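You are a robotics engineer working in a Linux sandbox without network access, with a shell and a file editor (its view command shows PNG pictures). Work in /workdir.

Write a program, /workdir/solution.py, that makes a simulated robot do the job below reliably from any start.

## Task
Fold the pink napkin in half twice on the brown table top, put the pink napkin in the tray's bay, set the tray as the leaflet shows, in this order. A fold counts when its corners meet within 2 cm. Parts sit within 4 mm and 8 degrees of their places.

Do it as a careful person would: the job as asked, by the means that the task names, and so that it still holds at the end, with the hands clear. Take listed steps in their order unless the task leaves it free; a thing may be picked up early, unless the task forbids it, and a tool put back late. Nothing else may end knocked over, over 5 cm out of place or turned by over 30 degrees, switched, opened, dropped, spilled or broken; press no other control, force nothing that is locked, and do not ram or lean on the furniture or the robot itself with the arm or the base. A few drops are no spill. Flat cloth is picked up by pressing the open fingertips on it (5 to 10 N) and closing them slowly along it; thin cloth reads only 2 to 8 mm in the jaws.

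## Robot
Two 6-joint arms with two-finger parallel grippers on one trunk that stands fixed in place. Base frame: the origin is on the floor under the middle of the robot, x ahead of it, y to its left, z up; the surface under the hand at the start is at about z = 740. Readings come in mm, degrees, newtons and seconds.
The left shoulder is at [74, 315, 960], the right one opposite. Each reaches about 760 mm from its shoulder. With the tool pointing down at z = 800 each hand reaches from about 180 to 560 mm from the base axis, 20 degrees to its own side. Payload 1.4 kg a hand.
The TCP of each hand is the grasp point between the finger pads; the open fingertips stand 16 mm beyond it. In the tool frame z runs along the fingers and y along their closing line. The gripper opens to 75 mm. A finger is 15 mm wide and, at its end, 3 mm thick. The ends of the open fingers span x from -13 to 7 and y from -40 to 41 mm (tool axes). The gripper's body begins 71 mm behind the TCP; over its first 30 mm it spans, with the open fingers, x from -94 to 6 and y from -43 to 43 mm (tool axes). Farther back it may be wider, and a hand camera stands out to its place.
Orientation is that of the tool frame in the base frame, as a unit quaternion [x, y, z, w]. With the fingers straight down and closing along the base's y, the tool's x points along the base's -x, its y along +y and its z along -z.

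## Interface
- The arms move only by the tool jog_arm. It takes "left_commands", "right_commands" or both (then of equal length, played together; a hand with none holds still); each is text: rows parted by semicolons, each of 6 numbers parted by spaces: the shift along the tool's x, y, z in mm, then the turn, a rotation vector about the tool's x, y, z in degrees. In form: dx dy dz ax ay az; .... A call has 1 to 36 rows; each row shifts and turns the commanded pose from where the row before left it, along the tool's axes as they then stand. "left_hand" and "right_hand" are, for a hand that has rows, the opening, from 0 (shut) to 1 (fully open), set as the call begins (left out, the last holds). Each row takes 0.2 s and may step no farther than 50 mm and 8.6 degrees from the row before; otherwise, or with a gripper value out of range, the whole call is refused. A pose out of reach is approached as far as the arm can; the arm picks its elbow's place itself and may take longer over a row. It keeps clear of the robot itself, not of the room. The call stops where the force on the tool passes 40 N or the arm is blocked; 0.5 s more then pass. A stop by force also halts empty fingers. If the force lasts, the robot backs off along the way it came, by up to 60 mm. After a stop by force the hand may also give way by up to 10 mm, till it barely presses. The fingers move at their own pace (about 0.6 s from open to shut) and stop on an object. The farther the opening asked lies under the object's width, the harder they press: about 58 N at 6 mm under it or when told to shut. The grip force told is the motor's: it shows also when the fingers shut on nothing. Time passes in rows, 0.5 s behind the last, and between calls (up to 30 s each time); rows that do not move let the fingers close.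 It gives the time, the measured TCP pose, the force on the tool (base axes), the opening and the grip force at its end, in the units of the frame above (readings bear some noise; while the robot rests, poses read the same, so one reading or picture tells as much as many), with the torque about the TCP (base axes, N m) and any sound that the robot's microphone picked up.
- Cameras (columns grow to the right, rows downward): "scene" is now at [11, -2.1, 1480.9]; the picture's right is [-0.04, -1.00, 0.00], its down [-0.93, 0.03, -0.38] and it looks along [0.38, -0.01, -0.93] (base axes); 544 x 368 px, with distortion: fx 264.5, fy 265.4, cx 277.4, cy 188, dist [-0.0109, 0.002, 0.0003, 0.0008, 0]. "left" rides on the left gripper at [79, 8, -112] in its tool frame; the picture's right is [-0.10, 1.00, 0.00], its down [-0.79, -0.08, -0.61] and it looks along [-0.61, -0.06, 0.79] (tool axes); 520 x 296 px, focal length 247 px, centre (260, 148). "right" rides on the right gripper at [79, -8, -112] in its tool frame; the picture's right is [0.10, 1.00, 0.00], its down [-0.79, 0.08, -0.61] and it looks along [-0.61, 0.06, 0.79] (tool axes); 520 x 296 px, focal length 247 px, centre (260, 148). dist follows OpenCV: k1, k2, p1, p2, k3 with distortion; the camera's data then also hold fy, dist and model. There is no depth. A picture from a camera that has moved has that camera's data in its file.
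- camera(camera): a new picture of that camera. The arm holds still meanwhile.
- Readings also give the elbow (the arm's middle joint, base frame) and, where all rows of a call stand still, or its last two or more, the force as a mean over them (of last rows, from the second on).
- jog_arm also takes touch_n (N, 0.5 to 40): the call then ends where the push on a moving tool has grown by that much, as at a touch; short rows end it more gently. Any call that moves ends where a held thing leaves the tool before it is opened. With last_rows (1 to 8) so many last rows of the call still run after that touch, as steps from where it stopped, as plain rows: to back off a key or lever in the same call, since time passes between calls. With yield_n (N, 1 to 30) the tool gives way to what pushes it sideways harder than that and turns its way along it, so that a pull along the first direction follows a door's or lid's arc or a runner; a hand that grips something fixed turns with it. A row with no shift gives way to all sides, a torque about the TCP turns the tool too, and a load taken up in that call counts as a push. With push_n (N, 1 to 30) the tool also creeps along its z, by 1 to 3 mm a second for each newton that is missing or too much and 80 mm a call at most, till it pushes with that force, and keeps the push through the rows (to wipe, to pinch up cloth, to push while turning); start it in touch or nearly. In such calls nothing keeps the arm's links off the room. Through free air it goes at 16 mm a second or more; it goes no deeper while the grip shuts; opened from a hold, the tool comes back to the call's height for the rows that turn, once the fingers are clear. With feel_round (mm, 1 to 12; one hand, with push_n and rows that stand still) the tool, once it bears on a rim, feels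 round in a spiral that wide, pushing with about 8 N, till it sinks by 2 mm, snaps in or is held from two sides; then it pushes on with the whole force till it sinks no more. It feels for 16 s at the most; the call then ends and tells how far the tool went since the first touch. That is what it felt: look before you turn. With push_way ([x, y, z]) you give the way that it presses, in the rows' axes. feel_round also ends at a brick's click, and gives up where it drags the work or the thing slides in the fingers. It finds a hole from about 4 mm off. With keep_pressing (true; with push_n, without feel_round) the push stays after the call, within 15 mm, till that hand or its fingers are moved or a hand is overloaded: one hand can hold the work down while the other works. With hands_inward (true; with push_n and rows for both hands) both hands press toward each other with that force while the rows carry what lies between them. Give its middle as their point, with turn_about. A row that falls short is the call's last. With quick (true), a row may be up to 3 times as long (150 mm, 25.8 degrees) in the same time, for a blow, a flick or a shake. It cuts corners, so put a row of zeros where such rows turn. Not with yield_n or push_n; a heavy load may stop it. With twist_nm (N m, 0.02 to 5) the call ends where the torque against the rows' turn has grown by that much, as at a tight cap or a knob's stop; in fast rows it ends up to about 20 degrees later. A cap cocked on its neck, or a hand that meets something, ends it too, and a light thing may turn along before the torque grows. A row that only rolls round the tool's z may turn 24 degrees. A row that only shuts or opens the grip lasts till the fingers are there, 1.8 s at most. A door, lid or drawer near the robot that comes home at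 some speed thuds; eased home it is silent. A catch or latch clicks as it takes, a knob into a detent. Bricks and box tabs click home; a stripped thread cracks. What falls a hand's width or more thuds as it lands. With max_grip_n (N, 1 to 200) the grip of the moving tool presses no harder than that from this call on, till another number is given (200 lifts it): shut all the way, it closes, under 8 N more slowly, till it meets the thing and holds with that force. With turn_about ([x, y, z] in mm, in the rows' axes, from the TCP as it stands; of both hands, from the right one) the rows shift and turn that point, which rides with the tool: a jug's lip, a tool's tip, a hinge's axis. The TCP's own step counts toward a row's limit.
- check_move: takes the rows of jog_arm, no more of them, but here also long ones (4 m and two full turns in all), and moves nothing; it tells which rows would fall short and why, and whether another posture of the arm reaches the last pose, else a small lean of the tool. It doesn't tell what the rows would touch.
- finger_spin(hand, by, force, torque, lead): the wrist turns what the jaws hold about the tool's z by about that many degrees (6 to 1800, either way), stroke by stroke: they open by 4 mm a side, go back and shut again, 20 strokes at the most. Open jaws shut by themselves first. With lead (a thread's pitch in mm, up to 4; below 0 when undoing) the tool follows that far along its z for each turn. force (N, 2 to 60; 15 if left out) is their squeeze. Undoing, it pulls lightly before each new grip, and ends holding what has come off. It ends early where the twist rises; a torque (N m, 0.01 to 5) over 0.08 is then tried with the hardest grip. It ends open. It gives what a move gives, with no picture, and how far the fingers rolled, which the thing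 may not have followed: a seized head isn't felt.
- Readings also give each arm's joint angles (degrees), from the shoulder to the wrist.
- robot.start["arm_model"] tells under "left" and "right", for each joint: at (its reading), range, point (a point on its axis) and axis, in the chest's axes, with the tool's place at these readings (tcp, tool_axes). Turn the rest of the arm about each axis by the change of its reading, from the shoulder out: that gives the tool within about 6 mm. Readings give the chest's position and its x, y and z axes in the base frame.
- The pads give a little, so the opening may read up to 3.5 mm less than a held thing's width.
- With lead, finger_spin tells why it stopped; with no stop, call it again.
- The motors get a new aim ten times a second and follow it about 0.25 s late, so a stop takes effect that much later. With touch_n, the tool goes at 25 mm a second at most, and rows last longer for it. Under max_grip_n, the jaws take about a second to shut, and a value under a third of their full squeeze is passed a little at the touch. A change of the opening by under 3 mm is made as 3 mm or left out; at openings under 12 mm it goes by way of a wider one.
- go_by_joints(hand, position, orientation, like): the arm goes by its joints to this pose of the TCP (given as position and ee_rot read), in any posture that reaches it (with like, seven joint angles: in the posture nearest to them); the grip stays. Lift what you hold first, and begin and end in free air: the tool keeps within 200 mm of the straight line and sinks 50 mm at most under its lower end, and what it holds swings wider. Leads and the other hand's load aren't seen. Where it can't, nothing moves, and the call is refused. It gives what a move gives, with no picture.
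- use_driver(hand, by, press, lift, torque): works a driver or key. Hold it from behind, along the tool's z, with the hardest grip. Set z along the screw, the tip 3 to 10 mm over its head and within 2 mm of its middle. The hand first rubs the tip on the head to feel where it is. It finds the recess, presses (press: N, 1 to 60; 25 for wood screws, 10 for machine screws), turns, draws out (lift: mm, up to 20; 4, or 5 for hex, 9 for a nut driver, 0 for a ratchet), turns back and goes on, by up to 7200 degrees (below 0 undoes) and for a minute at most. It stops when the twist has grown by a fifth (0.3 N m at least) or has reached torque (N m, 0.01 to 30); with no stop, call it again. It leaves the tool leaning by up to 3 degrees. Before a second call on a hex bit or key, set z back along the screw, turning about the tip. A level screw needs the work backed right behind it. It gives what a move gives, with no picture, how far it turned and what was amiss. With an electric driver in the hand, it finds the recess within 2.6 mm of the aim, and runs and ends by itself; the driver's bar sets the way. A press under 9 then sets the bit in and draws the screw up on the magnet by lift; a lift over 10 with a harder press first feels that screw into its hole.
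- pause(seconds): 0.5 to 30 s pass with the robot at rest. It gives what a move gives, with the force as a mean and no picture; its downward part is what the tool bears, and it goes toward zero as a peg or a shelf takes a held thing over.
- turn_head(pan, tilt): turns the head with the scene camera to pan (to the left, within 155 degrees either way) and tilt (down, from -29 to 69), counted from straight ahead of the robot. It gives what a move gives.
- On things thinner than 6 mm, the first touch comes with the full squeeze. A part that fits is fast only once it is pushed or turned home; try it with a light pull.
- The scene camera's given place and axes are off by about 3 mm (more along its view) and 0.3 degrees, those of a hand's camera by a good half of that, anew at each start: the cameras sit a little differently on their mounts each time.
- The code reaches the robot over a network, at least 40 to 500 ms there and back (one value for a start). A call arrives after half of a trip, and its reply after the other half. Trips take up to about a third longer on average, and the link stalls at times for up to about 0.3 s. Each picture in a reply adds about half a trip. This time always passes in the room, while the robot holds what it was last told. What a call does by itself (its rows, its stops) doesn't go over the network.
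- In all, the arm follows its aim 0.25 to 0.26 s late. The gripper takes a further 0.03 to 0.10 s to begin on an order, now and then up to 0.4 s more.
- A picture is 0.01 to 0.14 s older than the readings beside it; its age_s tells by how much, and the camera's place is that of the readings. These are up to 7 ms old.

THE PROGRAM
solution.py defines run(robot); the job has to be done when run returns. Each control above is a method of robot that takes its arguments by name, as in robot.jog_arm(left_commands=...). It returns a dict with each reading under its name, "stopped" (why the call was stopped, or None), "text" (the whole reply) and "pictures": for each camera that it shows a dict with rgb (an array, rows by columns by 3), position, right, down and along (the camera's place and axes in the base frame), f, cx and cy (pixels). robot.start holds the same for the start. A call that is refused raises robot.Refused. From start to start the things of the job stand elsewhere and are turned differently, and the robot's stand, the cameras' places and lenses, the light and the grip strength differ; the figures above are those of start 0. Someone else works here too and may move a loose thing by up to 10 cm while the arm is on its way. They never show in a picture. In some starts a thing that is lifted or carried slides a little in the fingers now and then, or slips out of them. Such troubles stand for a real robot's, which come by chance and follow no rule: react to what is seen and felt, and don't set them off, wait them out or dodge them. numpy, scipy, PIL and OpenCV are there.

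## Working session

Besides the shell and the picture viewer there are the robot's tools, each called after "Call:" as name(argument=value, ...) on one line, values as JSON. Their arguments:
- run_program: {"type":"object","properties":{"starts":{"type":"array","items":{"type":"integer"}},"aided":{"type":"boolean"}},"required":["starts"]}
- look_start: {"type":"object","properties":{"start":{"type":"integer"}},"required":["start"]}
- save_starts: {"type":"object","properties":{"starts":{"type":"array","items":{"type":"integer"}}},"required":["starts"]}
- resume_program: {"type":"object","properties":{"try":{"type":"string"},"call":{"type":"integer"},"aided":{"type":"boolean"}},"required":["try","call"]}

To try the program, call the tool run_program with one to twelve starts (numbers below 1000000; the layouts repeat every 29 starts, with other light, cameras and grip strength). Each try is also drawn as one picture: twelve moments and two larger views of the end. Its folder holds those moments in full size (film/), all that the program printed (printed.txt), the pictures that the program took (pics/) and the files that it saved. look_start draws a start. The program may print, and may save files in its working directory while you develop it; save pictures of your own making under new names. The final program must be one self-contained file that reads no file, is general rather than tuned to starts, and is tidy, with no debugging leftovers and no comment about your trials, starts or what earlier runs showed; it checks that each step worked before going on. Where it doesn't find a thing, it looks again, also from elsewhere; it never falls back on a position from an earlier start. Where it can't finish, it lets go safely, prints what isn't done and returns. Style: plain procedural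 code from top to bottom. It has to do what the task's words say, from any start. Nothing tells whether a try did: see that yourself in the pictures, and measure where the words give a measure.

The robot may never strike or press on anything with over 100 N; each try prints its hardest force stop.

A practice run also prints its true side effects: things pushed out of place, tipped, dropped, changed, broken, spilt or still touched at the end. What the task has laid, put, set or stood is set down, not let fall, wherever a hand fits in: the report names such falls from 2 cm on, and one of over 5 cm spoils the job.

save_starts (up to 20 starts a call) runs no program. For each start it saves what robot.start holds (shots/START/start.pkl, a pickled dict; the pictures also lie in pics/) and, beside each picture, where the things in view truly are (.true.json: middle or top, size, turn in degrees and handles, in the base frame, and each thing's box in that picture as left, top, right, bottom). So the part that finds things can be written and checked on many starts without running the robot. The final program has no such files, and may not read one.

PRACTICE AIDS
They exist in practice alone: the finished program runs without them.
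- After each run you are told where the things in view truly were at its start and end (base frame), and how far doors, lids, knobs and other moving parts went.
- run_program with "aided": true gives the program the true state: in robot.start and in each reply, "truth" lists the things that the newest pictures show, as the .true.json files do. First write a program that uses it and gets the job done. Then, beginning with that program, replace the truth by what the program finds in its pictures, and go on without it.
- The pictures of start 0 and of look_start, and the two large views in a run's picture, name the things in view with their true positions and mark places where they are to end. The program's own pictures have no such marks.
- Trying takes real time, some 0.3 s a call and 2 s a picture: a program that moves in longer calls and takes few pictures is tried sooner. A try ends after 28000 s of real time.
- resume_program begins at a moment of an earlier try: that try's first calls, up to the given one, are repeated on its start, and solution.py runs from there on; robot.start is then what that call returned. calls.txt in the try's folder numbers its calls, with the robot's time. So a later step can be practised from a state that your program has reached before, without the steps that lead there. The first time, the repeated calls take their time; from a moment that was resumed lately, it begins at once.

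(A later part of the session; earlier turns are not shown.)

```bash
cd /workdir/dev; cat src/50_parts.py src/60_main.py
```

```text
# ---------------------------------------------------------------- planning a grip

# How a thing is held: heights on its axis, angles of the hand to that axis, and how far toward the
# fingertips it sits, each with the best first. The second table serves to stand a lying thing up,
# the third to move it as it lies.
HOLDS = {'flute': ((64, 52, 44, 78, 95), (30, 20, 40, 10, 50, 0, 60), (0,)),
         'sleeve': ((42, 36), (30, 20, 40, 10, 0, 48, 55, 62), (0, 8)),
         'bottle': ((156,), (20, 10, 30, 0, 40, 50, 60, 70), (0,)),
         'vase': ((45, 36), (35, 45, 25, 15, 0, 55), (0,)),
         'rose': ((106,), (55, 50, 60, 65), (6,))}
RAISING = {'flute': ((60, 72), (50, 58, 42), (0,)), 'sleeve': ((28,), (50, 42, 58), (0,)),
           'bottle': ((72, 86), (62, 70, 54), (0,)), 'vase': ((38,), (50, 57, 42), (2,)),
           'rose': HOLDS['rose']}
SQUARE_ON = (88, -88, 103, -73, 73, -103, 118, -58, 58, -118, 133, -43, 43, -133)
ACROSS = {'flute': ((58, 72, 44), SQUARE_ON, (0,)), 'sleeve': ((22,), SQUARE_ON, (0,)),
          'bottle': ((62, 80), SQUARE_ON, (0,)), 'vase': ((30,), SQUARE_ON, (3,)),
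          'rose': ((62, 48, 30), (83, -83, 98, -68, 68, -98, 113, -53, 53, -113, 125, -40, 40, -125), (9,))}
SPINS = turn(Z, np.arange(0, 360, 10))
BACK_OFF = 85.0
HOVER = 17.0


def girth(kind, grip):
    """The opening with which the fingers hold a thing."""
    if kind == 'rose':
        return 2 * radius_at(kind, grip[2, 3])
    return 2 * radius_at(kind, grip[2, 3] + np.linspace(-12, 40 * abs(grip[2, 2]), 14)).max()


def grip_pose(height, angle, out):
    """The tool's pose in the frame of the thing that it holds."""
    return tool_pose([0, 0, height], 0, angle) @ shift([4, 0, -out])


def rim_shows(tools, grip, radius):
    """What share of the near rim of a hole below the load the hand's camera sees from each pose."""
    shares = []
    for pose in tools:
        eye, middle = carried(pose, CAMERA[None])[0], place_of(pose @ inv(grip)) + 20 * UP
        rim = middle + radius * level(heading(eye - middle) + np.linspace(-80, 80, 9))
        rays = carried(inv(raised(pose, 20 + HOVER)), rim) - CAMERA
        seen = in_sight(Record(pose=shift(eye + (20 + HOVER) * UP)), rim + UP)
        shares.append((seen & (np.arctan2(-rays[:, 0], rays[:, 2]) > np.radians(7.5))).mean())
    return np.array(shares)


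def best_poses(hand, thing, poses, grip, width, rises):
    """Tool poses for this grip on a thing at any of these poses, with their ratings and rooms."""
    tools = (poses[:, None] @ SPINS @ grip).reshape(-1, 4, 4)
    order = np.repeat(np.arange(len(poses)), len(SPINS))
    ends = tools, raised(tools, rises[-1]), tools @ shift([0, 0, -BACK_OFF])
    slack = np.min([leeway(hand, end) for end in ends], 0)
    usable = (slack > 3) & (tools[:, 2, 2] < -0.2) & (abs(tools[:, 2, 1]) < 0.35)
    tools, order, slack = tools[usable], order[usable], slack[usable]
    ways = [tools @ shift([0, 0, -back]) for back in (0, 25, 55, BACK_OFF)]
    ways += [raised(tools, rise) for rise in rises]
    room = clearance(hand, np.array(ways), width, but=[thing], table=13, fittings=10,
                     other=parking_pose(OTHER[hand])).min(0)
    twist = abs(joints_for(hand, tools)[:, 4:] - [90, 0]).sum(1)
    rating = np.minimum(room, 12) + 0.2 * np.minimum(room, 25) + 0.3 * np.minimum(slack, 12)
    return tools, rating - 0.02 * twist - 0.1 * order - 20 * abs(tools[:, 2, 1]), room


def plan_move(hand, thing, goals, holds, rise=25, hole=None):
    """The grip, and the tool poses at which to take a thing and to set it down at one of the goals."""
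    plans = []
    for choice in product(*map(enumerate, holds[thing.kind])):
        ranks, hold = np.transpose(choice)
        grip = grip_pose(*hold)
        held = load_balls(Record(kind=thing.kind, pose=inv(grip)))
        if held[held[:, 0] > -100, 2].min() < -67 or not len(goals):
            continue
        for spare in (24, 13):
            width = min(girth(thing.kind, grip) + spare, JAWS)
            takes, rating, room = best_poses(hand, thing, thing.pose[None], grip, width, [25])
            if room.max(initial=0) > 9:
                break
        if room.max(initial=0) < 3:
            continue
        puts, put_rating, put_room = best_poses(hand, thing, goals, grip, girth(thing.kind, grip) + 8, [rise / 2, rise])
        if put_room.max(initial=0) > 1:
            if hole:
                put_rating += 20 * np.minimum(rim_shows(puts, grip, hole), 0.8)
            plans.append(Record(hand=hand, grip=grip, width=width, take=takes[rating.argmax()],
                                goal=puts[put_rating.argmax()] @ inv(grip), room=room[rating.argmax()],
                                score=rating.max() + put_rating.max() - ranks @ [1.5, 1, 4] + 0.1 * spare))
    return max(plans, key=lambda plan: plan.score, default=None)


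def free_spots(thing, around, reach=100):
    """Places on the table near a point that are clear of everything else, the best first."""
    spots = cells(around[:2] - reach, around[:2] + reach, 25).reshape(-1, 3)
    gaps = [gap_to_edge(spots) + 20, gap_to_fittings(spots + 10 * UP)]
    gaps += [gap_to_thing(other, spots + 10 * UP) for other in WORLD.things if other is not thing]
    room = np.min(gaps, 0)
    stretch = np.maximum(spots[:, 0] - 560, 0)
    order = (norm(spots[:, :2] - around[:2], axis=1) + 1.5 * stretch - 5 * np.minimum(room, 90)).argsort()
    return spots[order][room[order] > 68]


def lying_poses(thing, spots):
    return np.array([lying_pose(thing.kind, spot, yaw) for spot in spots for yaw in range(0, 360, 30)])


def relay_point():
    """Where both hands reach."""
    return np.array([max(WORLD.table[0] - TABLE_HALF[0] + 120, 400), WORLD.tray[1, 3] + 270, TABLE])


# ---------------------------------------------------------------- taking and setting down

def load_pose(hand):
    return tool(hand) @ ARM[hand].load.pose


def foot(hand):
    return place_of(load_pose(hand))


def move_load(hand, poses, **options):
    follow({hand: np.array(poses) @ inv(ARM[hand].load.pose)}, free=False, **options)


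def lower(hand, aim, drop):
    """Let the tool down in small steps, in line with a pose, until something bears it."""
    height, lags = tool(hand)[2, 3], []
    while height > aim[2, 3] - drop:
        height -= 2.5
        follow({hand: [raised(aim, height - aim[2, 3])]}, free=False, onward=True)
        lags.append(tool(hand)[2, 3] - height)
        if lags[-1] > min(lags) + 4.5:
            break
    dbg('  lags', np.array(lags))  # DEV


def take(thing, plan):
    """Look at a thing from close by, take it and lift it a little."""
    hand, arm, before = plan.hand, ARM[plan.hand], thing.pose
    show_plan(thing, plan)  # DEV
    reach_for(hand, plan.take @ shift([0, 0, -BACK_OFF]), 3, max_grip_n=60, **{hand + '_hand': plan.width / JAWS})
    agree, thing.shown = refit([look(hand)], thing), np.inf
    dbg('confirm %.2f' % agree, place_of(thing.pose - before))  # DEV
    if agree < 0.3:
        raise Mishap('the %s is not where it was' % thing.kind)
    grip = thing.pose @ inv(before) @ plan.take
    lowest = carried(grip, hand_balls(plan.width)[:, :3])[:, 2].min() - TABLE - ground_at(place_of(grip)[None])[0]
    grip = raised(grip, max(0, 1 - lowest))
    glide(hand, grip @ shift([0, 0, -24]), 12, within=2)
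    if thing.kind == 'rose' and lowest < 5:
        glide(hand, raised(grip, 6), 5)
        lower(hand, grip, 14)
        follow({hand: [raised(tool(hand), 1)]}, free=False)
    else:
        glide(hand, grip, 5, free=upright(thing))
    open_to(hand, 0, 9)
    width = girth(thing.kind, plan.grip)
    dbg('gripped', arm.width, 'of', width)  # DEV
    if not max(2, width - 9) < arm.width < width + 6:
        raise Mishap('the fingers have missed the %s' % thing.kind)
    held = inv(tool(hand)) @ thing.pose @ inv(before) @ plan.take @ inv(plan.grip)
    held[1, 3] -= place_of(held @ shift([0, 0, plan.grip[2, 3]]))[1]
    arm.load = Record(kind=thing.kind, pose=held, thing=thing, width=arm.width)
    forget(thing)
    lifted = raised(tool(hand), 18)
    glide(hand, lifted, 5)
    settle({hand: lifted}, 4)


def fit_load(hand, views):
    """See how the load sits in the hand. It may slide between the pads and swing about their middle."""
    load, held = ARM[hand].load, load_pose(hand)
    pivot = tool(hand) @ turn(Y, np.degrees(np.arctan2(load.pose[0, 2], load.pose[2, 2])))
    fits = []
    for swing, slide in ((0, 0), (0, -14), (14, 0), (-14, 0), (28, 0), (-28, 0)):
        start = nudged(held, pivot, np.array([0, 0, slide, 0, swing, 0]))
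        pose, agree = fit_thing(views, load, start, [2.5, 1.2, 5, 1, 4, 1], pivot)
        fits.append((np.nan_to_num(agree) - 0.1 * bool(fits), pose))
        if fits[-1][0] > 0.5:
            break
    agree, pose = max(fits, key=lambda fit: fit[0])
    dbg('  load %.2f' % agree, len(fits), place_of(pose - held), 'tilt', np.degrees(np.arcsin(pose[:2, 2])))  # DEV
    if agree > 0.3:
        load.pose = inv(tool(hand)) @ pose


def let_go(hand, spare=10):
    """Open the fingers a little and draw them back."""
    arm = ARM[hand]
    open_to(hand, arm.width + spare, 5)
    backs = tool(hand) @ shift(np.arange(8, BACK_OFF + 4, 8)[:, None] * -UP)
    follow({hand: eased(hand, backs) if leeway(hand, backs).min() < 1 else backs}, free=False)
    renew_aim(hand)


def release(hand, pose, seat=None):
    """Leave the load at a pose and make sure that it stays there."""
    thing, ARM[hand].load = ARM[hand].load.thing, None
    follow({hand: [tool(hand)]}, free=False)
    thing.pose, thing.shown = pose, np.inf
    WORLD.things.append(thing)
    let_go(hand)
    view = look(hand)
    agree = refit([view], thing)
    tell_left(thing, pose, agree, seat)  # DEV
    if agree < 0.3 and seat is None:
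        raise Mishap('the %s has not stayed where it was put' % thing.kind)
    thing.shown = 0
    if seat is not None:
        thing.pose, thing.seat = pose, seat


def set_down(hand, goal):
    load = ARM[hand].load
    reach_for(hand, raised(goal, 16) @ inv(load.pose), 3)
    fit_load(hand, [look(hand)])
    glide(hand, raised(goal, 6) @ inv(load.pose), 3.5, free=False)
    lower(hand, goal @ inv(load.pose), 14)
    release(hand, goal)


def move_thing(thing, plan):
    take(thing, plan)
    set_down(plan.hand, plan.goal)


def plan_aside(thing, spots):
    """A plan to move a thing to one of these spots, standing or lying as it does."""
    if upright(thing):
        return plan_move('left', thing, shift(spots[:12]), HOLDS)
    return plan_move('left', thing, lying_poses(thing, spots[:12:2]), ACROSS)


def plan_closer(thing):
    """A plan to stand a thing, or else to lay it, where the right hand can take it."""
    spots = free_spots(thing, relay_point() - (0 if upright(thing) else np.array([30, 20, 0])))
    hands = sorted(SIDE, key=lambda hand: norm(middle_of(thing) - root(hand)))
    for hand in hands * (thing.kind != 'rose'):
        plan = plan_move(hand, thing, shift(spots[:3]), HOLDS if upright(thing) else RAISING)
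        if plan:
            return plan
    if upright(thing):
        return None
    grip, goals = grip_pose(*(values[0] for values in RAISING[thing.kind])), lying_poses(thing, spots[:12:2])
    rated = np.array([best_poses('right', thing, goal[None], grip, 60, [25])[1].max(initial=0) for goal in goals])
    goals = goals[np.argsort(-rated)[:min(14, (rated > 10).sum())]]
    return next(filter(None, (plan_move(hand, thing, goals, ACROSS) for hand in hands)), None)


def free_of_neighbour(thing):
    """Move the neighbour away that keeps the hands from a thing."""
    things = WORLD.things
    neighbours = [other for other in loose_things() if other is not thing and other.kind != 'block']
    for other in sorted(neighbours, key=lambda other: norm(middle_of(other) - middle_of(thing)))[:3]:
        forget(other)
        helps, WORLD.things = plan_closer(thing), things
        spots = free_spots(other, middle_of(other), 250)
        spots = spots[np.minimum(norm(spots - middle_of(thing), axis=1), norm(spots - relay_point(), axis=1)) > 170]
        plan = helps and plan_aside(other, spots)
        if plan:
            return move_thing(other, plan)
    raise Mishap('no hand can take the %s' % thing.kind)


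def clear_around_napkin(margin):
    """Move the parts that lie on the napkin, or stand this close beside it, farther off."""
    for _ in range(6):
        near, depth, width = napkin_frame(find_napkin())

        def gap(points):
            return gap_to_box(near, [-200, -width / 2, -99], [max(depth, 300) + 25, width / 2, 300], points)

        close = [thing for thing in loose_things() if thing.kind != 'block'
                 and gap(surface_points(thing)).min() < margin + {'rose': 12, 'bottle': 40}.get(thing.kind, 0)]
        for thing in sorted(close, key=lambda thing: (not upright(thing), gap(middle_of(thing)))):
            spots = free_spots(thing, middle_of(thing), 400)
            plan = plan_aside(thing, spots[(gap(spots) > margin + 85 + 30 * (thing.kind == 'bottle')) & (carried(inv(near), spots)[:, Y] > 0)])
            if plan:
                move_thing(thing, plan)
                break
        else:
            return


# ---------------------------------------------------------------- setting the tray

# The leaflet's steps: the thing, its hole, how high over the hole's floor it rests and enters,
# and by how much its rounded foot looks farther off than it is.
STEPS = [Record(kind=kind, hole=hole, rest=rest, rim=rim, beyond=beyond) for kind, hole, rest, rim, beyond in (
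    ('sleeve', 'sleeve', 0, 20, 2.1), ('bottle', 'sleeve', 4, 44, 0), ('vase', 'vase', 0, 20, 1.3),
    ('rose', 'vase', 4, 84, 0), ('flute', 'left flute', 0, 20, 1.2), ('flute', 'right flute', 0, 20, 1.2))]


def seat_pose(step, height):
    return WORLD.tray @ shift([HOLE_X, HOLES[step.hole][0], TRAY_FLOOR + height])


def sighting(view, point, across, along):
    """A point with the weight that a picture gives it: more across the line of sight than along it."""
    ray = unit(point - place_of(view.pose))
    return point, (np.eye(3) - np.outer(ray, ray)) / across ** 2 + np.outer(ray, ray) / along ** 2


def fuse(sightings):
    return np.linalg.solve(sum(weight for _, weight in sightings), sum(weight @ point for point, weight in sightings))


def find_mouth(view, step, mouth, across):
    """A sighting, if there is one, of the mouth that the right hand's load is to enter."""
    view = hide(view, [Record(kind=step.kind, pose=load_pose('right'))])
    if step.kind in step.hole:
        point, share = find_hole(hide(view, WORLD.things), mouth, HOLES[step.hole][1])
        dbg('  hole %.2f' % share, point - mouth)  # DEV
        return [sighting(view, point, across, 50)] * int(share > 0.14)
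    holder = next(thing for thing in WORLD.things if thing.kind == step.hole)
    pose, agree = fit_thing([view], holder, shift(mouth - step.rim * UP), [6, 6, 5, 0.7, 0.7, 0.7], shift(mouth))
    dbg('  holder', view.camera, '%.2f' % agree, place_of(pose @ shift(step.rim * UP)) - mouth)  # DEV
    return [sighting(view, place_of(pose @ shift(step.rim * UP)), across, 6)] * int(agree > 0.22)


def watch():
    """The left hand's picture of the right hand's load, shifted into agreement with the right hand."""
    view, load = look('left'), ARM['right'].load
    pose, agree = fit_thing([view], load, load_pose('right'), [6, 6, 6, 2, 4, 2], tool('right'))
    dbg('  watch %.2f' % agree, place_of(pose) - foot('right'))  # DEV
    view.pose = shift(place_of(tool('right') - pose @ inv(load.pose))) @ view.pose
    return view if agree > 0.3 else None


def run_up(goal, lead):
    """The joints stick, so come down on a pose from above, again and again until it is met.

    lead is how far the command has to lie beside the goal; gives what it has become.
    """
    for attempt in range(5):
        aim = shift(lead) @ goal
        move_load('right', [*line(load_pose('right'), raised(aim, 26), 10), *line(raised(aim, 26), aim, 4.5)])
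        miss = foot('right') - place_of(goal)
        dbg('  run up', miss)  # DEV
        if norm(miss[:2]) < 1.0 + 0.15 * attempt:
            break
        lead = lead - miss * [1, 1, 0.4] * (0.9 if attempt == 0 else 0.6)
    return lead


def wobble(aim, angle):
    """Rock the load round on its foot under a light push, so that it works its way into a hole."""
    centre = raised(aim, foot('right')[2] - aim[2, 3])
    swings = np.interp(np.arange(28), [-1, 3, 18, 27], [0, angle, angle, 0])[:, None] * level(45 * np.arange(28))
    ARM['right'].push = -2 * UP
    move_load('right', nudged(centre, centre, np.c_[0 * swings, swings]))
    ARM['right'].push = np.zeros(3)


def sink_in(step, mouth, aim):
    """Let the load down into a mouth, as long as it makes headway. Gives whether it is home."""
    for _ in range(3):
        lower('right', aim @ inv(ARM['right'].load.pose), step.rim - step.rest + 12)
        tell_depth('low', step, mouth, aim)  # DEV
        depth = mouth[2] - foot('right')[2]
        if depth > step.rim - step.rest - 5:
            return True
        wobble(aim, np.degrees(1.6 / radius_at(step.kind, 10)) * (step.kind != 'rose'))
        tell_depth('wob', step, mouth, aim)  # DEV
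        if mouth[2] - foot('right')[2] < depth + 2:
            break
    return False


def insert(step, spin):
    """Put the right hand's load into its place, turned by spin."""
    load, into_rail = ARM['right'].load, step.kind in step.hole
    mouth, ahead = place_of(seat_pose(step, step.rim)), level(heading((spin @ inv(load.pose))[:3, 2]))
    known, seen, felt, lead = [(mouth, np.eye(3) / 7 ** 2)], [], [], np.zeros(3)

    def over(point, height):
        return shift(point + height * UP) @ spin @ inv(load.pose)

    if not into_rail:
        reach_for('right', over(mouth - 90 * ahead, HOVER), 4)
        known += find_mouth(look('right'), step, mouth, 1.5)
    mouth = fuse(known)
    reach_for('right', over(mouth, HOVER + 3), 3)
    if not into_rail:
        peek('left', mouth + 10 * UP, 0, 45, distance=270, room=35, slant=22)
    for attempt in range(8):
        views = [look('right')]
        if not into_rail:
            views += filter(None, [watch()])
        fit_load('right', views)
        seen = find_mouth(views[-1], step, mouth, 0.4) or seen
        if len(known + seen) == 1:
            raise Mishap('the place for the %s is not to be seen' % step.kind)
        mouth = fuse(known + seen + felt)
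        tell_aim(step, mouth, ahead)  # DEV
        way = np.array([over(mouth, height) for height in (step.rest - step.rim, 0, 30)])
        if clearance('right', way, load.width, table=13, fittings=12).min() < -4:
            raise Mishap('the %s has swung too far in the fingers' % step.kind)
        if into_rail and attempt % 4 == 0:
            glide('right', over(mouth - 10 * ahead, 9), 4, free=False)
            lower('right', over(mouth - 10 * ahead, 0), 20)
            tell_depth('touch', step, mouth)  # DEV
            felt = [(foot('right'), np.outer(UP, UP) / 0.3 ** 2)]
            mouth = fuse(known + seen + felt)
        else:
            aim = shift(mouth + step.beyond * ahead) @ spin
            lead = run_up(raised(aim, 7), lead)
            if sink_in(step, mouth, shift(lead) @ aim):
                seat = seat_pose(step, step.rest)
                return release('right', seat, inv(WORLD.tray) @ seat)
        glide('right', raised(tool('right'), mouth[2] + HOVER - foot('right')[2]), 5, free=False)
        glide('right', over(mouth, HOVER), 5, within=4)
    raise Mishap('the %s does not go in' % step.kind)


def set_part(step):
    for _ in range(6):
        survey()
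        loose = [thing for thing in loose_things() if thing.kind == step.kind]
        if not loose:
            raise Mishap('the %s is not to be seen' % step.kind)
        thing = min(loose, key=lambda thing: thing.pose[1, 3])
        if thing.pose[1, 3] < relay_point()[1] + 120 and upright(thing) != (step.kind == 'rose'):
            plan = plan_move('right', thing, seat_pose(step, step.rest)[None], HOLDS, step.rim + 20,
                             HOLES[step.hole][1] if step.kind in step.hole else None)
            if plan and plan.room > 7:
                take(thing, plan)
                return insert(step, turn(Z, heading(plan.goal[:3, 0])))
        plan = plan_closer(thing)
        if plan:
            move_thing(thing, plan)
        else:
            free_of_neighbour(thing)
    raise Mishap('the right hand cannot take the %s' % step.kind)


# ---------------------------------------------------------------- the job

def put_aside(hand):
    """Set the load down on the table, at a spot where the hand has room."""
    load = ARM[hand].load
    if foot(hand)[2] < TABLE + 110 and ground_at(foot(hand)[None])[0]:
        glide(hand, raised(tool(hand), TABLE + 115 - 55 * (load.kind != 'rose') - foot(hand)[2]), 6, free=False)
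    spots = np.vstack([free_spots(load.thing, relay_point())[:4], free_spots(load.thing, foot(hand), 200)[:4]])
    for goals in [shift(spots)] * (load.kind != 'rose') + [lying_poses(load.thing, spots)]:
        tools, rating, _ = best_poses(hand, load.thing, goals, inv(load.pose), load.width + 8, [12, 25])
        if rating.max(initial=0) > 0:
            return set_down(hand, tools[rating.argmax()] @ load.pose)
    raise Mishap('there is no place for the %s' % load.kind)


def free_hands():
    """After a mishap: set down what is still held, and take both hands up."""
    for arm in ARM.values():
        arm.push = np.zeros(3)
        if arm.load and not holds_load(arm):
            arm.load = None
    for hand, arm in ARM.items():
        if arm.load:
            put_aside(hand)
        elif 1 < arm.width < 14 and arm.squeeze > 5 and fingertips(hand)[2] > TABLE + 50:
            glide(hand, raised(tool(hand), TABLE + 40 - fingertips(hand)[2]), 9, free=False)
    for hand, arm in ARM.items():
        if tool(hand)[2, 3] < TABLE + 220:
            let_go(hand, 16)
    park_both()


def persist(action, attempts=5):
    """Do a step, and try it again after a mishap. The action is told the attempt's number."""
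    for attempt in range(attempts):
        try:
            if attempt:
                free_hands()
                survey(anew=attempt % 2 == 0)
            return action(attempt)
        except Mishap as mishap:
            print('A mishap: %s.' % mishap)
            dbg('MISHAP', mishap)  # DEV
            last = mishap
    raise last


def with_room(cloth_step):
    """A step on the napkin that clears more of the table wherever the hands lack room."""
    def action(attempt):
        for margin in (30, 55, 85):
            try:
                clear_around_napkin(margin)
                return cloth_step(attempt)
            except Crowded as crowded:
                dbg('CROWDED', margin)  # DEV
                last = crowded
        raise last
    return action


def get_ready():
    """Find everything on the table, and the errors of both arms."""
    start_arms(WORLD.robot.start)
    rise_from_start()
    for pan, tilt in ((0, 60), (-10, 64), (8, 56), (0, 67)):
        take_readings(WORLD.robot.turn_head(pan=pan, tilt=tilt))
        scene = look('scene')
        if find_fittings(scene):
            break
    else:
        raise Mishap('the tray is not to be seen')
    find_things([scene], [])
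    for hand in SIDE:
        if not any(calibrate(hand, find_napkin()) for _ in range(3)):
            raise Mishap('the %s camera does not agree with the head camera' % hand)
        if hand == 'left':
            survey(anew=True)


def run(robot):
    WORLD.robot = robot
    jobs = [('turn the napkin over', with_room(turn_napkin_over)), ('fold it', with_room(first_fold)),
            ('fold it again', second_fold), ('put it in the bay', put_napkin_in_bay)]
    jobs += [('set the ' + step.kind, lambda _, step=step: set_part(step)) for step in STEPS]
    done = 0
    try:
        get_ready()
        checkpoint(0)  # DEV
        for _, action in jobs:
            persist(action)
            done += 1
            checkpoint(done)  # DEV
    except Mishap as mishap:
        print('Stopped, because %s. Not done: %s.' % (mishap, ', '.join(name for name, _ in jobs[done:])))
    for _ in range(3):
        try:
            return free_hands()
        except Mishap as mishap:
            print('A mishap while letting go: %s.' % mishap)
```

```bash
cd /workdir/dev; cat devwrap.py off.py mont.py; ls ../runs | tail -20; cat params.py
```

```text
# ================= DEV
import pickle, time, copy, traceback
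np.set_printoptions(precision=1,suppress=True,linewidth=170)
class Stop(Exception): pass
STOP=99;START=None
LOG=[];TRUTH={};LASTT=[]
class Proxy:
    def __init__(s,r):
        s.r=r;s.start=r.start;s.Refused=r.Refused;s.n=0;s.note('start',{},dict(r.start))
    def note(s,name,kw,r):
        r={k:v for k,v in r.items()}
        if 'clock' in r: s.last=r
        if r.get('truth'): LASTT[:]=r['truth']
        for t in r.get('truth') or []:
            k=t['name'].split()[-1];c=t.get('centre',t.get('top'))
            if k=='flute':
                ks=[q for q in ('flute','flute2') if q in TRUTH]
                d=[norm(np.subtract(TRUTH[q]['centre'],c)) for q in ks]
                k=ks[int(np.argmin(d))] if d and (min(d)<60 or len(d)==2) else ('flute2' if d else 'flute')
            TRUTH[k]=t
        LOG.append((name,kw,r,copy.deepcopy(ARM)))
    def __getattr__(s,name):
        def f(**kw):
            s.n+=1
            try: r=getattr(s.r,name)(**kw)
            except s.Refused as e:
                s.n-=1;LOG.append((name,kw,{'refused':str(e)},None));dbg('REFUSED',name,str(e)[:150]);raise
            s.note(name,kw,r)
            if r.get('stopped'): dbg('STOPPED',r['stopped'],{k:v for k,v in kw.items() if 'comm' not in k})
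            return r
        return f
DBG=[]
def dbg(*a):
    DBG.append('#%d t%.0f '%(WORLD.robot.n,WORLD.robot.last['clock'])+' '.join(('%.1f'%x if isinstance(x,float) else str(x)) for x in a))
def checkpoint(tag):
    if START is not None and isinstance(tag,int) and tag<=START: return
    w={k:v for k,v in vars(WORLD).items() if k!='robot'}
    pickle.dump((WORLD.robot.n,ARM,w,TRUTH),open('ck_%s.pkl'%tag,'wb'));dbg('CHECKPOINT',tag)
    if tag in (1,2,3,4,10): r4('NAP%d'%tag)
    if tag==STOP: look('scene');raise Stop()
def truth_world():
    WORLD.things=[]
    for k,t in TRUTH.items():
        kind=k.rstrip('2');c=np.array(t.get('centre',t.get('top')))
        if kind in PROFILE:
            WORLD.things.append(Record(kind=kind,pose=shift(c)@turn(Z,t['yaw'])@turn(Y,t['tilt'])@shift([0,0,-height_of(kind)/2])))
        if kind=='tray': WORLD.tray=shift([*c[:2],TABLE])@turn(Z,t['yaw']+90)
        if kind=='leaflet': WORLD.leaflet=shift([*c[:2],TABLE])@turn(Z,t['yaw']+90)@shift([-96,0,0])
_run=globals().get('run')
def run(robot):
    WORLD.robot=Proxy(robot)
    if START is not None:
        global get_ready,persist
        _persist=persist;n=[0]
        def get_ready(): restore()
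        def persist(a,*k):
            n[0]+=1
            if n[0]>START: return _persist(a,*k)
    try: (globals().get('body') or _run)(WORLD.robot)
    except Stop: pass
    except Exception: dbg('EXC',*[l.strip()[:110] for l in traceback.format_exc().split('\n') if l.strip() and not set(l.strip())<=set('~^')][-3:])
    finally:
        pickle.dump(LOG,open('log.pkl','wb'));open('dbg.txt','w').write('\n'.join(DBG)+'\n')
LAYOUT={(603,378):0,(278,215):1,(583,229):2,(562,297):3,(503,307):4,(424,164):5,(528,261):6,(493,328):7,(749,272):8,(621,155):9,(356,279):10,(326,409):11,(502,239):12,(342,347):13,(661,153):14,(300,249):15,(758,259):16,(437,183):17,(525,255):18,(363,192):19,(657,259):20,(432,391):21,(733,363):22,(296,235):23,(618,318):24,(591,390):25,(444,197):26,(335,436):27,(672,304):28}
def layout():
    c=TRUTH['bottle']['centre'][:2];return LAYOUT[min(LAYOUT,key=lambda k:norm(np.subtract(k,c)))]
def nap(tag=''):
    t=TRUTH['napkin'];c=np.array(t['own_corners']);dbg(tag,'NAP',c.astype(int).tolist(),'top',t['top_z'],'open',t['lies_open']);return c
def restore():
    import base64
    st=WORLD.robot.start;cks=[pickle.loads(base64.b64decode(c)) for c in CK]
    n,arm,w,t=min(cks,key=lambda c:sum(norm(place_of(chain(h,c[1][h].joints)[-1])-st[h+'_position']) for h in SIDE) if 'left_position' in st else 0)
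    for a in arm.values():
        pass
    ARM.update(arm);vars(WORLD).update(w);TRUTH.update(t);WORLD.robot.n=n
def gaps(tag=''):
    T=nap(tag);d=norm(T[:,None,:2]-T[None,:,:2],axis=-1);dbg('GAPS',d[np.triu_indices(4,1)].round())
def C(): return np.array(TRUTH['napkin']['own_corners']) if AIDED() else np.zeros((4,3))
def r4(tag):
    if not AIDED(): return dbg(tag,[ARM[h].width for h in SIDE])
    c=C();r=c-c[0];d=norm(c[:,None]-c[None],axis=-1)
    s=('c3',r[3].astype(int),'c1',r[1].astype(int),'c2-c1',(c[2]-c[1]).astype(int)) if d.max()>100 else ('x',r[:,0].astype(int),'y',r[:,1].astype(int),'z',r[:,2].astype(int),'MAX',d.max())
    dbg(tag,'c0',c[0].astype(int),*s,'top',TRUTH['napkin']['top_z']-740,[ARM[h].width for h in SIDE])

def true_c(kind,near):
    c=[t for t in LASTT if t['name'].split()[-1]==kind]
    return min(c,key=lambda t:norm(np.subtract(t['centre'],near))) if c else None
def tell_left(thing,pose,agree,seat):
    t=true_c(thing.kind,middle_of(thing)) if AIDED() else None
    o=['left',thing.kind,'%.2f'%agree,I(place_of(thing.pose-pose))]
    if t is not None: o+=['true',I(np.array(t['centre'])-middle_of(Record(kind=thing.kind,pose=pose))),'t%d'%t['tilt']]
    dbg(*o)
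def AIDED(): return bool(TRUTH)
def tell_things():
    o=[]
    for t in WORLD.things:
        if t.seat is None:
            c=middle_of(t);d=min([norm((np.array(u['centre'])-c)[:2]) for k,u in TRUTH.items() if k.rstrip('2')==t.kind],default=-1)
            o.append('%s%s %d/%d %s'%(t.kind[:2],'' if upright(t) else '_',100*t.score,100*t.agree,('%d'%d if d<9 else '!!%d'%d)))
    dbg(len(WORLD.things),' | '.join(o))
def show_plan(thing,p):
    dbg('plan',p.hand,thing.kind,'h%d p%d w%d'%(p.grip[2,3],round(np.degrees(np.arccos(-p.grip[2,2]))),p.width),I(place_of(p.take)[:2]),'to',I(place_of(p.goal)[:2]),'room %d'%p.room)
def true_hole(step):
    T=TRUTH['tray'];return place_of(shift([*T['centre'][:2],TABLE])@turn(Z,T['yaw']+90)@shift([HOLE_X,HOLES[step.hole][0],8+step.rim]))
def true_rel(step):
    est=load_pose('right');h=height_of(step.kind)/2
    t=true_c(step.kind,place_of(est)+h*UP)
    if t is None: return np.full(3,99.),-1
    return np.array(t['centre'])-h*est[:3,2]-true_hole(step),t['tilt']
def I(v): return ','.join('%d'%round(x) for x in v)
def tell_aim(step,mouth,ahead):
    if not AIDED(): return
    rel,tilt=true_rel(step);dbg('AIM err',I(foot('right')-mouth-step.beyond*ahead-rel),'t%d'%tilt)
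def tell_depth(tag,step,mouth,aim=None):
    o='%s %d'%(tag,mouth[2]-foot('right')[2])
    if aim is not None: o+='[%s]'%I((foot('right')-place_of(aim))[:2])
    if AIDED() and LOOKS:
        look('right');rel,tilt=true_rel(step);o+='(%s t%d)'%(I(rel),tilt)
    dbg('D',o)
LOOKS=False
import sys; sys.path.insert(0,'/workdir/dev')
import lib as L, numpy as np, pickle, cv2, json, copy, time
from lib import *
from mont import mont
from lg import shot, get
np.set_printoptions(precision=1,suppress=True,linewidth=170)
L.dbg=lambda *a: print(*[('%.1f'%x if isinstance(x,float) else x) for x in a])
class One:
    def __init__(s,r): s.r=r
    def camera(s,camera): return s.r
def load(run): return pickle.load(open(f'/workdir/runs/{run}/log.pkl','rb'))
def views(run,cam=None):
    o=[]
    for i,(name,kw,r,arm) in enumerate(load(run)):
        if name=='camera' and (cam is None or kw['camera']==cam):
            ARM.update(arm);WORLD.robot=One(r);v=look(kw['camera']);v.n=i;v.truth=r.get('truth');v.arm=arm;o.append(v)
    return o
def shotview(s,cam='scene'):
    d,th=shot(s);start_arms(d);WORLD.robot=One(d);return look(cam),th
def bgr(v,k=1): return cv2.resize(v.rgb[...,::-1].astype(np.uint8),None,fx=k,fy=k,interpolation=cv2.INTER_CUBIC)
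def dots(im,px,k=1,c=(0,255,0),r=1):
    for p in np.reshape(px,(-1,2)):
        if abs(p).max()<5000: cv2.circle(im,tuple(((p+.5)*k-.5).round().astype(int).tolist()),r,c,-1)
    return im
def world_from_shot(s):
    "truth world of a saved start; hands parked"
    d,th=shot(s);start_arms(d)
    for h in SIDE: ARM[h].joints=joints_for(h,parking_pose(h))
    WORLD.things=[];nap=None
    for t in th:
        kind=t['name'].split()[-1];c=np.array(t.get('centre',t.get('top')))
        if kind in PROFILE: WORLD.things.append(Record(kind=kind,seat=None,shown=0,pose=shift(c)@turn(Z,t['yaw'])@turn(Y,t['tilt'])@shift([0,0,-height_of(kind)/2])))
        if kind=='tray': WORLD.tray=shift([*c[:2],TABLE])@turn(Z,t['yaw']+90)
        if kind=='napkin': nap=np.array(t['own_corners'])
    lf=[t for t in th if t['name']=='leaflet']
    WORLD.leaflet=shift([*lf[0]['centre'][:2],TABLE])@turn(Z,lf[0]['yaw']+90)@shift([-96,0,0]) if lf else shift([nap[:,0].max()+25,nap[:,1].mean(),TABLE])
    WORLD.table=place_of(WORLD.tray)+[190,325,0]
    return nap
def truth_things(truth):
    o=[]
    for t in truth or []:
        kind=t['name'].split()[-1];c=np.array(t.get('centre',t.get('top')))
        if kind in PROFILE: o.append(Record(kind=kind,c=c,pose=shift(c)@turn(Z,t['yaw'])@turn(Y,t['tilt'])@shift([0,0,-height_of(kind)/2])))
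        if kind=='tray': WORLD.tray=shift([*c[:2],TABLE])@turn(Z,t['yaw']+90)
    WORLD.leaflet=shift([900,0,740]);WORLD.things=o
    return o
def draw(v,t,pose,k=2,im=None,c=(0,255,0)):
    im=bgr(v,k) if im is None else im
    p,n,m=seen_outline(v,t,pose)
    return dots(im,project(v,carried(pose,p)),k,c,1) if len(p) else im
def crop(im,v,t,pose,k,size=420):
    c=project(v,carried(pose,np.array([[0,0,height_of(t.kind)/2]])))[0]*k
    return cv2.getRectSubPix(im,(size,size),tuple(c.astype(float)))
import sys, cv2, numpy as np
def mont(files, cols, out, scale=1.0, crop=None):
    ims=[]
    for f in files:
        im=cv2.imread(f) if isinstance(f,str) else f
        if crop: im=im[crop[1]:crop[3],crop[0]:crop[2]]
        im=cv2.resize(im,None,fx=scale,fy=scale,interpolation=cv2.INTER_CUBIC)
        ims.append(im)
    h=max(i.shape[0] for i in ims); w=max(i.shape[1] for i in ims)
    rows=(len(ims)+cols-1)//cols
    M=np.zeros((rows*h,cols*w,3),np.uint8)
    for k,im in enumerate(ims):
        M[k//cols*h:k//cols*h+im.shape[0],k%cols*w:k%cols*w+im.shape[1]]=im
    cv2.imwrite(out,M)
if __name__=='__main__':
    mont(sys.argv[4:],int(sys.argv[2]),sys.argv[1],float(sys.argv[3]))
066_start126
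066_start130
066_start131
066_start135
066_start138
066_start142
066_start144
067_start116
068_start145
068_start146
068_start148
068_start150
068_start152
068_start155
068_start159
068_start160
068_start164
068_start167
068_start171
068_start173
STOP=4
def VAR(): return dict(zip((0,3,15,14,22,1,26,5,7,28,10,19),[(a,b,c) for c in (1,0,1) for a in (0,1) for b in (0,1)]))[LAY[0] if LAY else LAY.append(layout()) or LAY[0]]
LAY=[]
_cp=checkpoint
def checkpoint(t):
    VAR();_cp(t)
```

```bash
cd /workdir/runs; for s in 146 148 150 160; do echo == $s; grep -v 'slide\|lags' 068_start$s/dbg.txt | cut -c1-200 | tail -n +5 | head -34; done
```

```text
== 146
#46 t119 cal right 7 [-1.   0.3  1.5 -1.5  0.1 -4.4 -0.8 12.1  3.3 -5.6 -2.1  3.3] miss 0.55
#46 t119 CHECKPOINT 0
#49 t126 plan left bottle h154 p20 w51 273,217 to 452,316 room 26
#51 t133 confirm 0.71 [-2.1  3.6 -0. ]
#54 t140 gripped 25.4 of 27.2
#58 t146   load 0.68 1 [ 7.4 -1.7 -6.9] tilt [-2.4  1.3]
#72 t162 left bottle 0.68 -7,1,0 true -2,-6,0 t0
#75 t166 plan left sleeve h42 p0 w75 193,211 to 297,511 room 21
#77 t173 confirm 0.53 [-0.7  0.9 -0.2]
#82 t182 gripped 59.4 of 60.6
#85 t194   load 0.82 1 [-0.   0.5 -3.2] tilt [-0.2 -0.3]
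#99 t210 left sleeve 0.36 -1,-1,-1 true 8,-2,0 t0
#103 t214 line [276.3   6.1  -3.7] 317.3
#103 t214 lay [520.   -1.6   0. ] [0 0] 0 -301.0
#110 t230 still 106 0.6
#117 t242 pinched c0 [270 170 741] c3 [268  -3   0] c1 [ -43 -318    0] c2-c1 [321  -8   1] top 30.0 [1.9, 0.0]
#117 t242 MISHAP the fingers have missed the napkin
#130 t266 line [284.6   5.   -3.2] 310.0
#130 t266 lay [520.1  -0.1  -3.2] [0 0] 0 -301.0
#134 t280 still 99 0.4
#141 t292 pinched c0 [270 165 741] c3 [237  10   0] c1 [ -21 -320    0] c2-c1 [283   8   1] top 32.0 [2.4, 1.9]
#143 t301 hang c0 [247 174 970] c3 [ -39  -20 -185] c1 [ -39 -310    5] c2-c1 [  24   28 -223] top 286.0 [2.4, 1.9]
#144 t308 laid c0 [504 162 741] c3 [-180   21    2] c1 [ -22 -320    0] c2-c1 [-210   35    0] top 34.0 [2.4, 1.9]
#146 t312 CHECKPOINT 1
#146 t312 NAP1 c0 [504 159 741] c3 [-180   24    2] c1 [ -22 -317    0] c2-c1 [-210   35    0] top 25.0 [16.5, 15.9]
#152 t326 line [459.2   7.3  -9.9] 315.9 depth 265.4
#152 t326 lay [385.3  44.6   0. ] [0 0] 30 173.7
#163 t346 still 150 0.2
#170 t362 pinched c0 [492 162 743] c3 [-139   25    1] c1 [  10 -319   -2] c2-c1 [-208   27    0] top 22.0 [2.4, 0.0]
#170 t362 MISHAP the fingers have missed the napkin
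#183 t386 line [482.6   4.3  -9.8] 319.9 depth 261.7
#183 t386 lay [385.6  45.4   0. ] [0 0] 30 173.4
#191 t404 still 145 0.3
#198 t420 pinched c0 [507 158 747] c3 [-141   19   -4] c1 [ -15 -311   -4] c2-c1 [-168   11   -2] top 19.0 [2.2, 1.9]
== 148
#46 t109 cal right 7 [-0.6 -0.2  1.1 -2.1 -1.3  0.9 -8.3 -5.1  2.7 -2.8 -0.2 -0.4] miss 0.41
#46 t109 CHECKPOINT 0
#49 t116 plan left sleeve h42 p0 w75 229,271 to 282,543 room 23
#51 t124 confirm 0.76 [-0.1  0.7 -0.9]
#54 t132 gripped 59.7 of 60.6
#59 t147   load 0.82 1 [-1.5  1.5  1.2] tilt [-0.8 -0. ]
#68 t159 left sleeve 0.80 1,4,2 true 15,2,0 t0
#71 t162 plan left bottle h154 p20 w51 556,299 to 559,374 room 96
#73 t166 confirm 0.55 [-1.   2.   1.9]
#79 t176 gripped 25.2 of 27.2
#86 t183   load 0.58 1 [-4.7  3.8  2.7] tilt [ 0.7 -1.1]
#97 t197 left bottle 0.42 6,-1,1 true 12,-9,0 t0
#100 t201 plan left rose h59 p83 w29 408,254 to 433,425 room 14
#103 t208 confirm 0.76 [-1.6  2.8 -0.3]
#111 t219 gripped 4.3 of 5.4
#114 t230   load 0.74 1 [-3.4  1.5 -1.3] tilt [60.2 28.5]
#126 t244 left rose 0.54 3,1,0 true 8,-7,0 t83
#130 t248 line [257.7  58.2  -1.3] 315.8
#130 t248 lay [519.9  52.3  -1.3] [0 0] 0 -301.0
#141 t268 still 204 0.3
#148 t284 pinched c0 [233 222 741] c3 [277  -3   0] c1 [   2 -320    0] c2-c1 [275  -7   1] top 29.0 [1.7, 2.3]
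#150 t293 hang c0 [243 218 958] c3 [  21   -1 -189] c1 [ -16 -311   11] c2-c1 [  10   13 -225] top 279.0 [1.7, 2.3]
#151 t300 laid c0 [490 213 741] c3 [-178   20    0] c1 [   1 -320    0] c2-c1 [-217   19    0] top 28.0 [1.7, 2.3]
#153 t304 CHECKPOINT 1
#153 t304 NAP1 c0 [489 210 741] c3 [-178   23    0] c1 [  -1 -317    0] c2-c1 [-214   19    0] top 17.0 [15.7, 16.2]
#159 t317 line [449.1  51.9  -6. ] 313.4 depth 258.1
#159 t317 lay [382.9  83.   -6. ] [0 0] 30 208.1
#170 t337 still 203 0.3
#177 t352 pinched c0 [478 208 742] c3 [-176   13   -1] c1 [  -5 -318   -1] c2-c1 [-181    7    0] top 27.0 [0.0, 2.3]
#177 t352 MISHAP the fingers have missed the napkin
#190 t376 line [453.9  49.3  -1.4] 313.5 depth 238.9
#190 t376 lay [380.6  75.1  -1.4] [0 0] 30 210.4
#195 t390 still 204 0.2
#202 t406 pinched c0 [468 208 751] c3 [-128   16  -10] c1 [  -4 -315   -9] c2-c1 [-148    9   -1] top 31.0 [1.4, 2.6]
== 150
#46 t119 cal right 7 [ 1.1 -1.1  1.4  2.9  3.3 -0.5 22.7  5.5 -3.5 -4.5  0.7  1.1] miss 0.35
#46 t119 CHECKPOINT 0
#49 t126 plan left flute h62 p30 w69 587,170 to 565,244 room 22
#51 t136 confirm 0.77 [ 3.5 -1.3 -2.4]
#58 t148 gripped 43.8 of 45.0
#63 t154   load 0.42 6 [1.5 2.3 1.8] tilt [-0.8 -0.6]
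#74 t170 left flute 0.73 3,1,-4 true -3,-8,0 t0
#77 t175 plan left bottle h154 p20 w51 428,165 to 557,364 room 113
#79 t179 confirm 0.64 [-6.7  6.3  1.5]
#84 t188 gripped 25.4 of 27.2
#90 t197   load 0.50 6 [ 26.4   5.5 -12.1] tilt [-7.7 -0.8]
#105 t219 left bottle 0.57 -17,-3,1 true -21,-13,0 t0
#109 t224 line [281.2 -54.5   2.8] 320.3
#109 t224 lay [520.1 -50.9   2.8] [0 0] 0 -301.0
#115 t240 still 233 0.2
#122 t257 pinched c0 [253 103 741] c3 [266  11   0] c1 [   5 -319    0] c2-c1 [278   8   2] top 37.0 [1.9, 2.2]
#124 t266 hang c0 [209  90 970] c3 [  23   -7 -221] c1 [  28 -312    2] c2-c1 [   6   -7 -222] top 280.0 [1.9, 2.2]
#125 t273 laid c0 [481 109 741] c3 [-222  -14    0] c1 [   9 -321    1] c2-c1 [-219  -14   -1] top 27.0 [1.9, 2.2]
#127 t278 CHECKPOINT 1
#127 t278 NAP1 c0 [476 106 741] c3 [-217  -11    0] c1 [  13 -318    1] c2-c1 [-219  -14   -1] top 15.0 [16.0, 16.3]
#133 t290 line [430.5 -60.2   3.1] 324.3 depth 271.0
#133 t290 lay [378.8 -39.    3.1] [0 0] 30 220.0
#144 t311 still 243 0.4
#151 t328 pinched c0 [487 102 741] c3 [-214   -9    0] c1 [ -12 -318    1] c2-c1 [-182  -14   -1] top 25.0 [0.0, 2.2]
#151 t328 MISHAP the fingers have missed the napkin
#164 t352 line [449.6 -59.7   4.5] 325.4 depth 263.9
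#164 t352 lay [378.3 -41.3   4.5] [0 0] 30 220.0
#170 t369 still 246 0.4
#177 t386 pinched c0 [471 106 741] c3 [-178   -8    0] c1 [  -6 -319    1] c2-c1 [-159  -12   -1] top 27.0 [2.2, 0.0]
#177 t386 MISHAP the fingers have missed the napkin
#188 t410 survey lost
#196 t430 7 bo 71/40 4 | sl 76/40 2 | va 67/71 1 | bl 72/0 5 | fl 77/34 6 | fl 74/31 5 | ro_ 66/41 1
#198 t430 line [464.3 -56.9   3.7] 315.8 depth 232.4
#198 t430 lay [378.6 -38.4   3.7] [0 0] 30 220.0
== 160
#46 t124 cal right 7 [-0.5 -0.6  1.7  0.9 -1.6 -1.7 14.7 -2.8 -0.4 -2.8 -1.   2.5] miss 0.47
#46 t124 CHECKPOINT 0
#49 t132 plan left bottle h154 p20 w51 296,247 to 450,321 room 36
#53 t139 confirm 0.65 [ 3.5 -0.6 -1.2]
#57 t148 gripped 24.9 of 27.2
#61 t154   load 0.69 1 [ 1.2  0.3 -5.2] tilt [-0.8  0.2]
#74 t171 left bottle 0.63 -10,3,-1 true -8,-1,0 t0
#78 t175 MISHAP an edge of the napkin is not to be seen
#81 t175 MISHAP an edge of the napkin is not to be seen
#82 t175 survey lost
#90 t198 7 bo 51/44 4 | sl 58/32 2 | va 77/63 3 | bl 71/0 4 | fl 74/63 3 | fl 71/37 5 | ro_ 53/54 2
#92 t198 MISHAP an edge of the napkin is not to be seen
#95 t198 MISHAP an edge of the napkin is not to be seen
#96 t198 survey lost
#104 t236 7 bo 52/44 2 | sl 60/36 2 | va 77/63 3 | bl 69/0 3 | fl 76/64 3 | fl 71/34 4 | ro_ 54/46 2
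#106 t236 MISHAP an edge of the napkin is not to be seen
```

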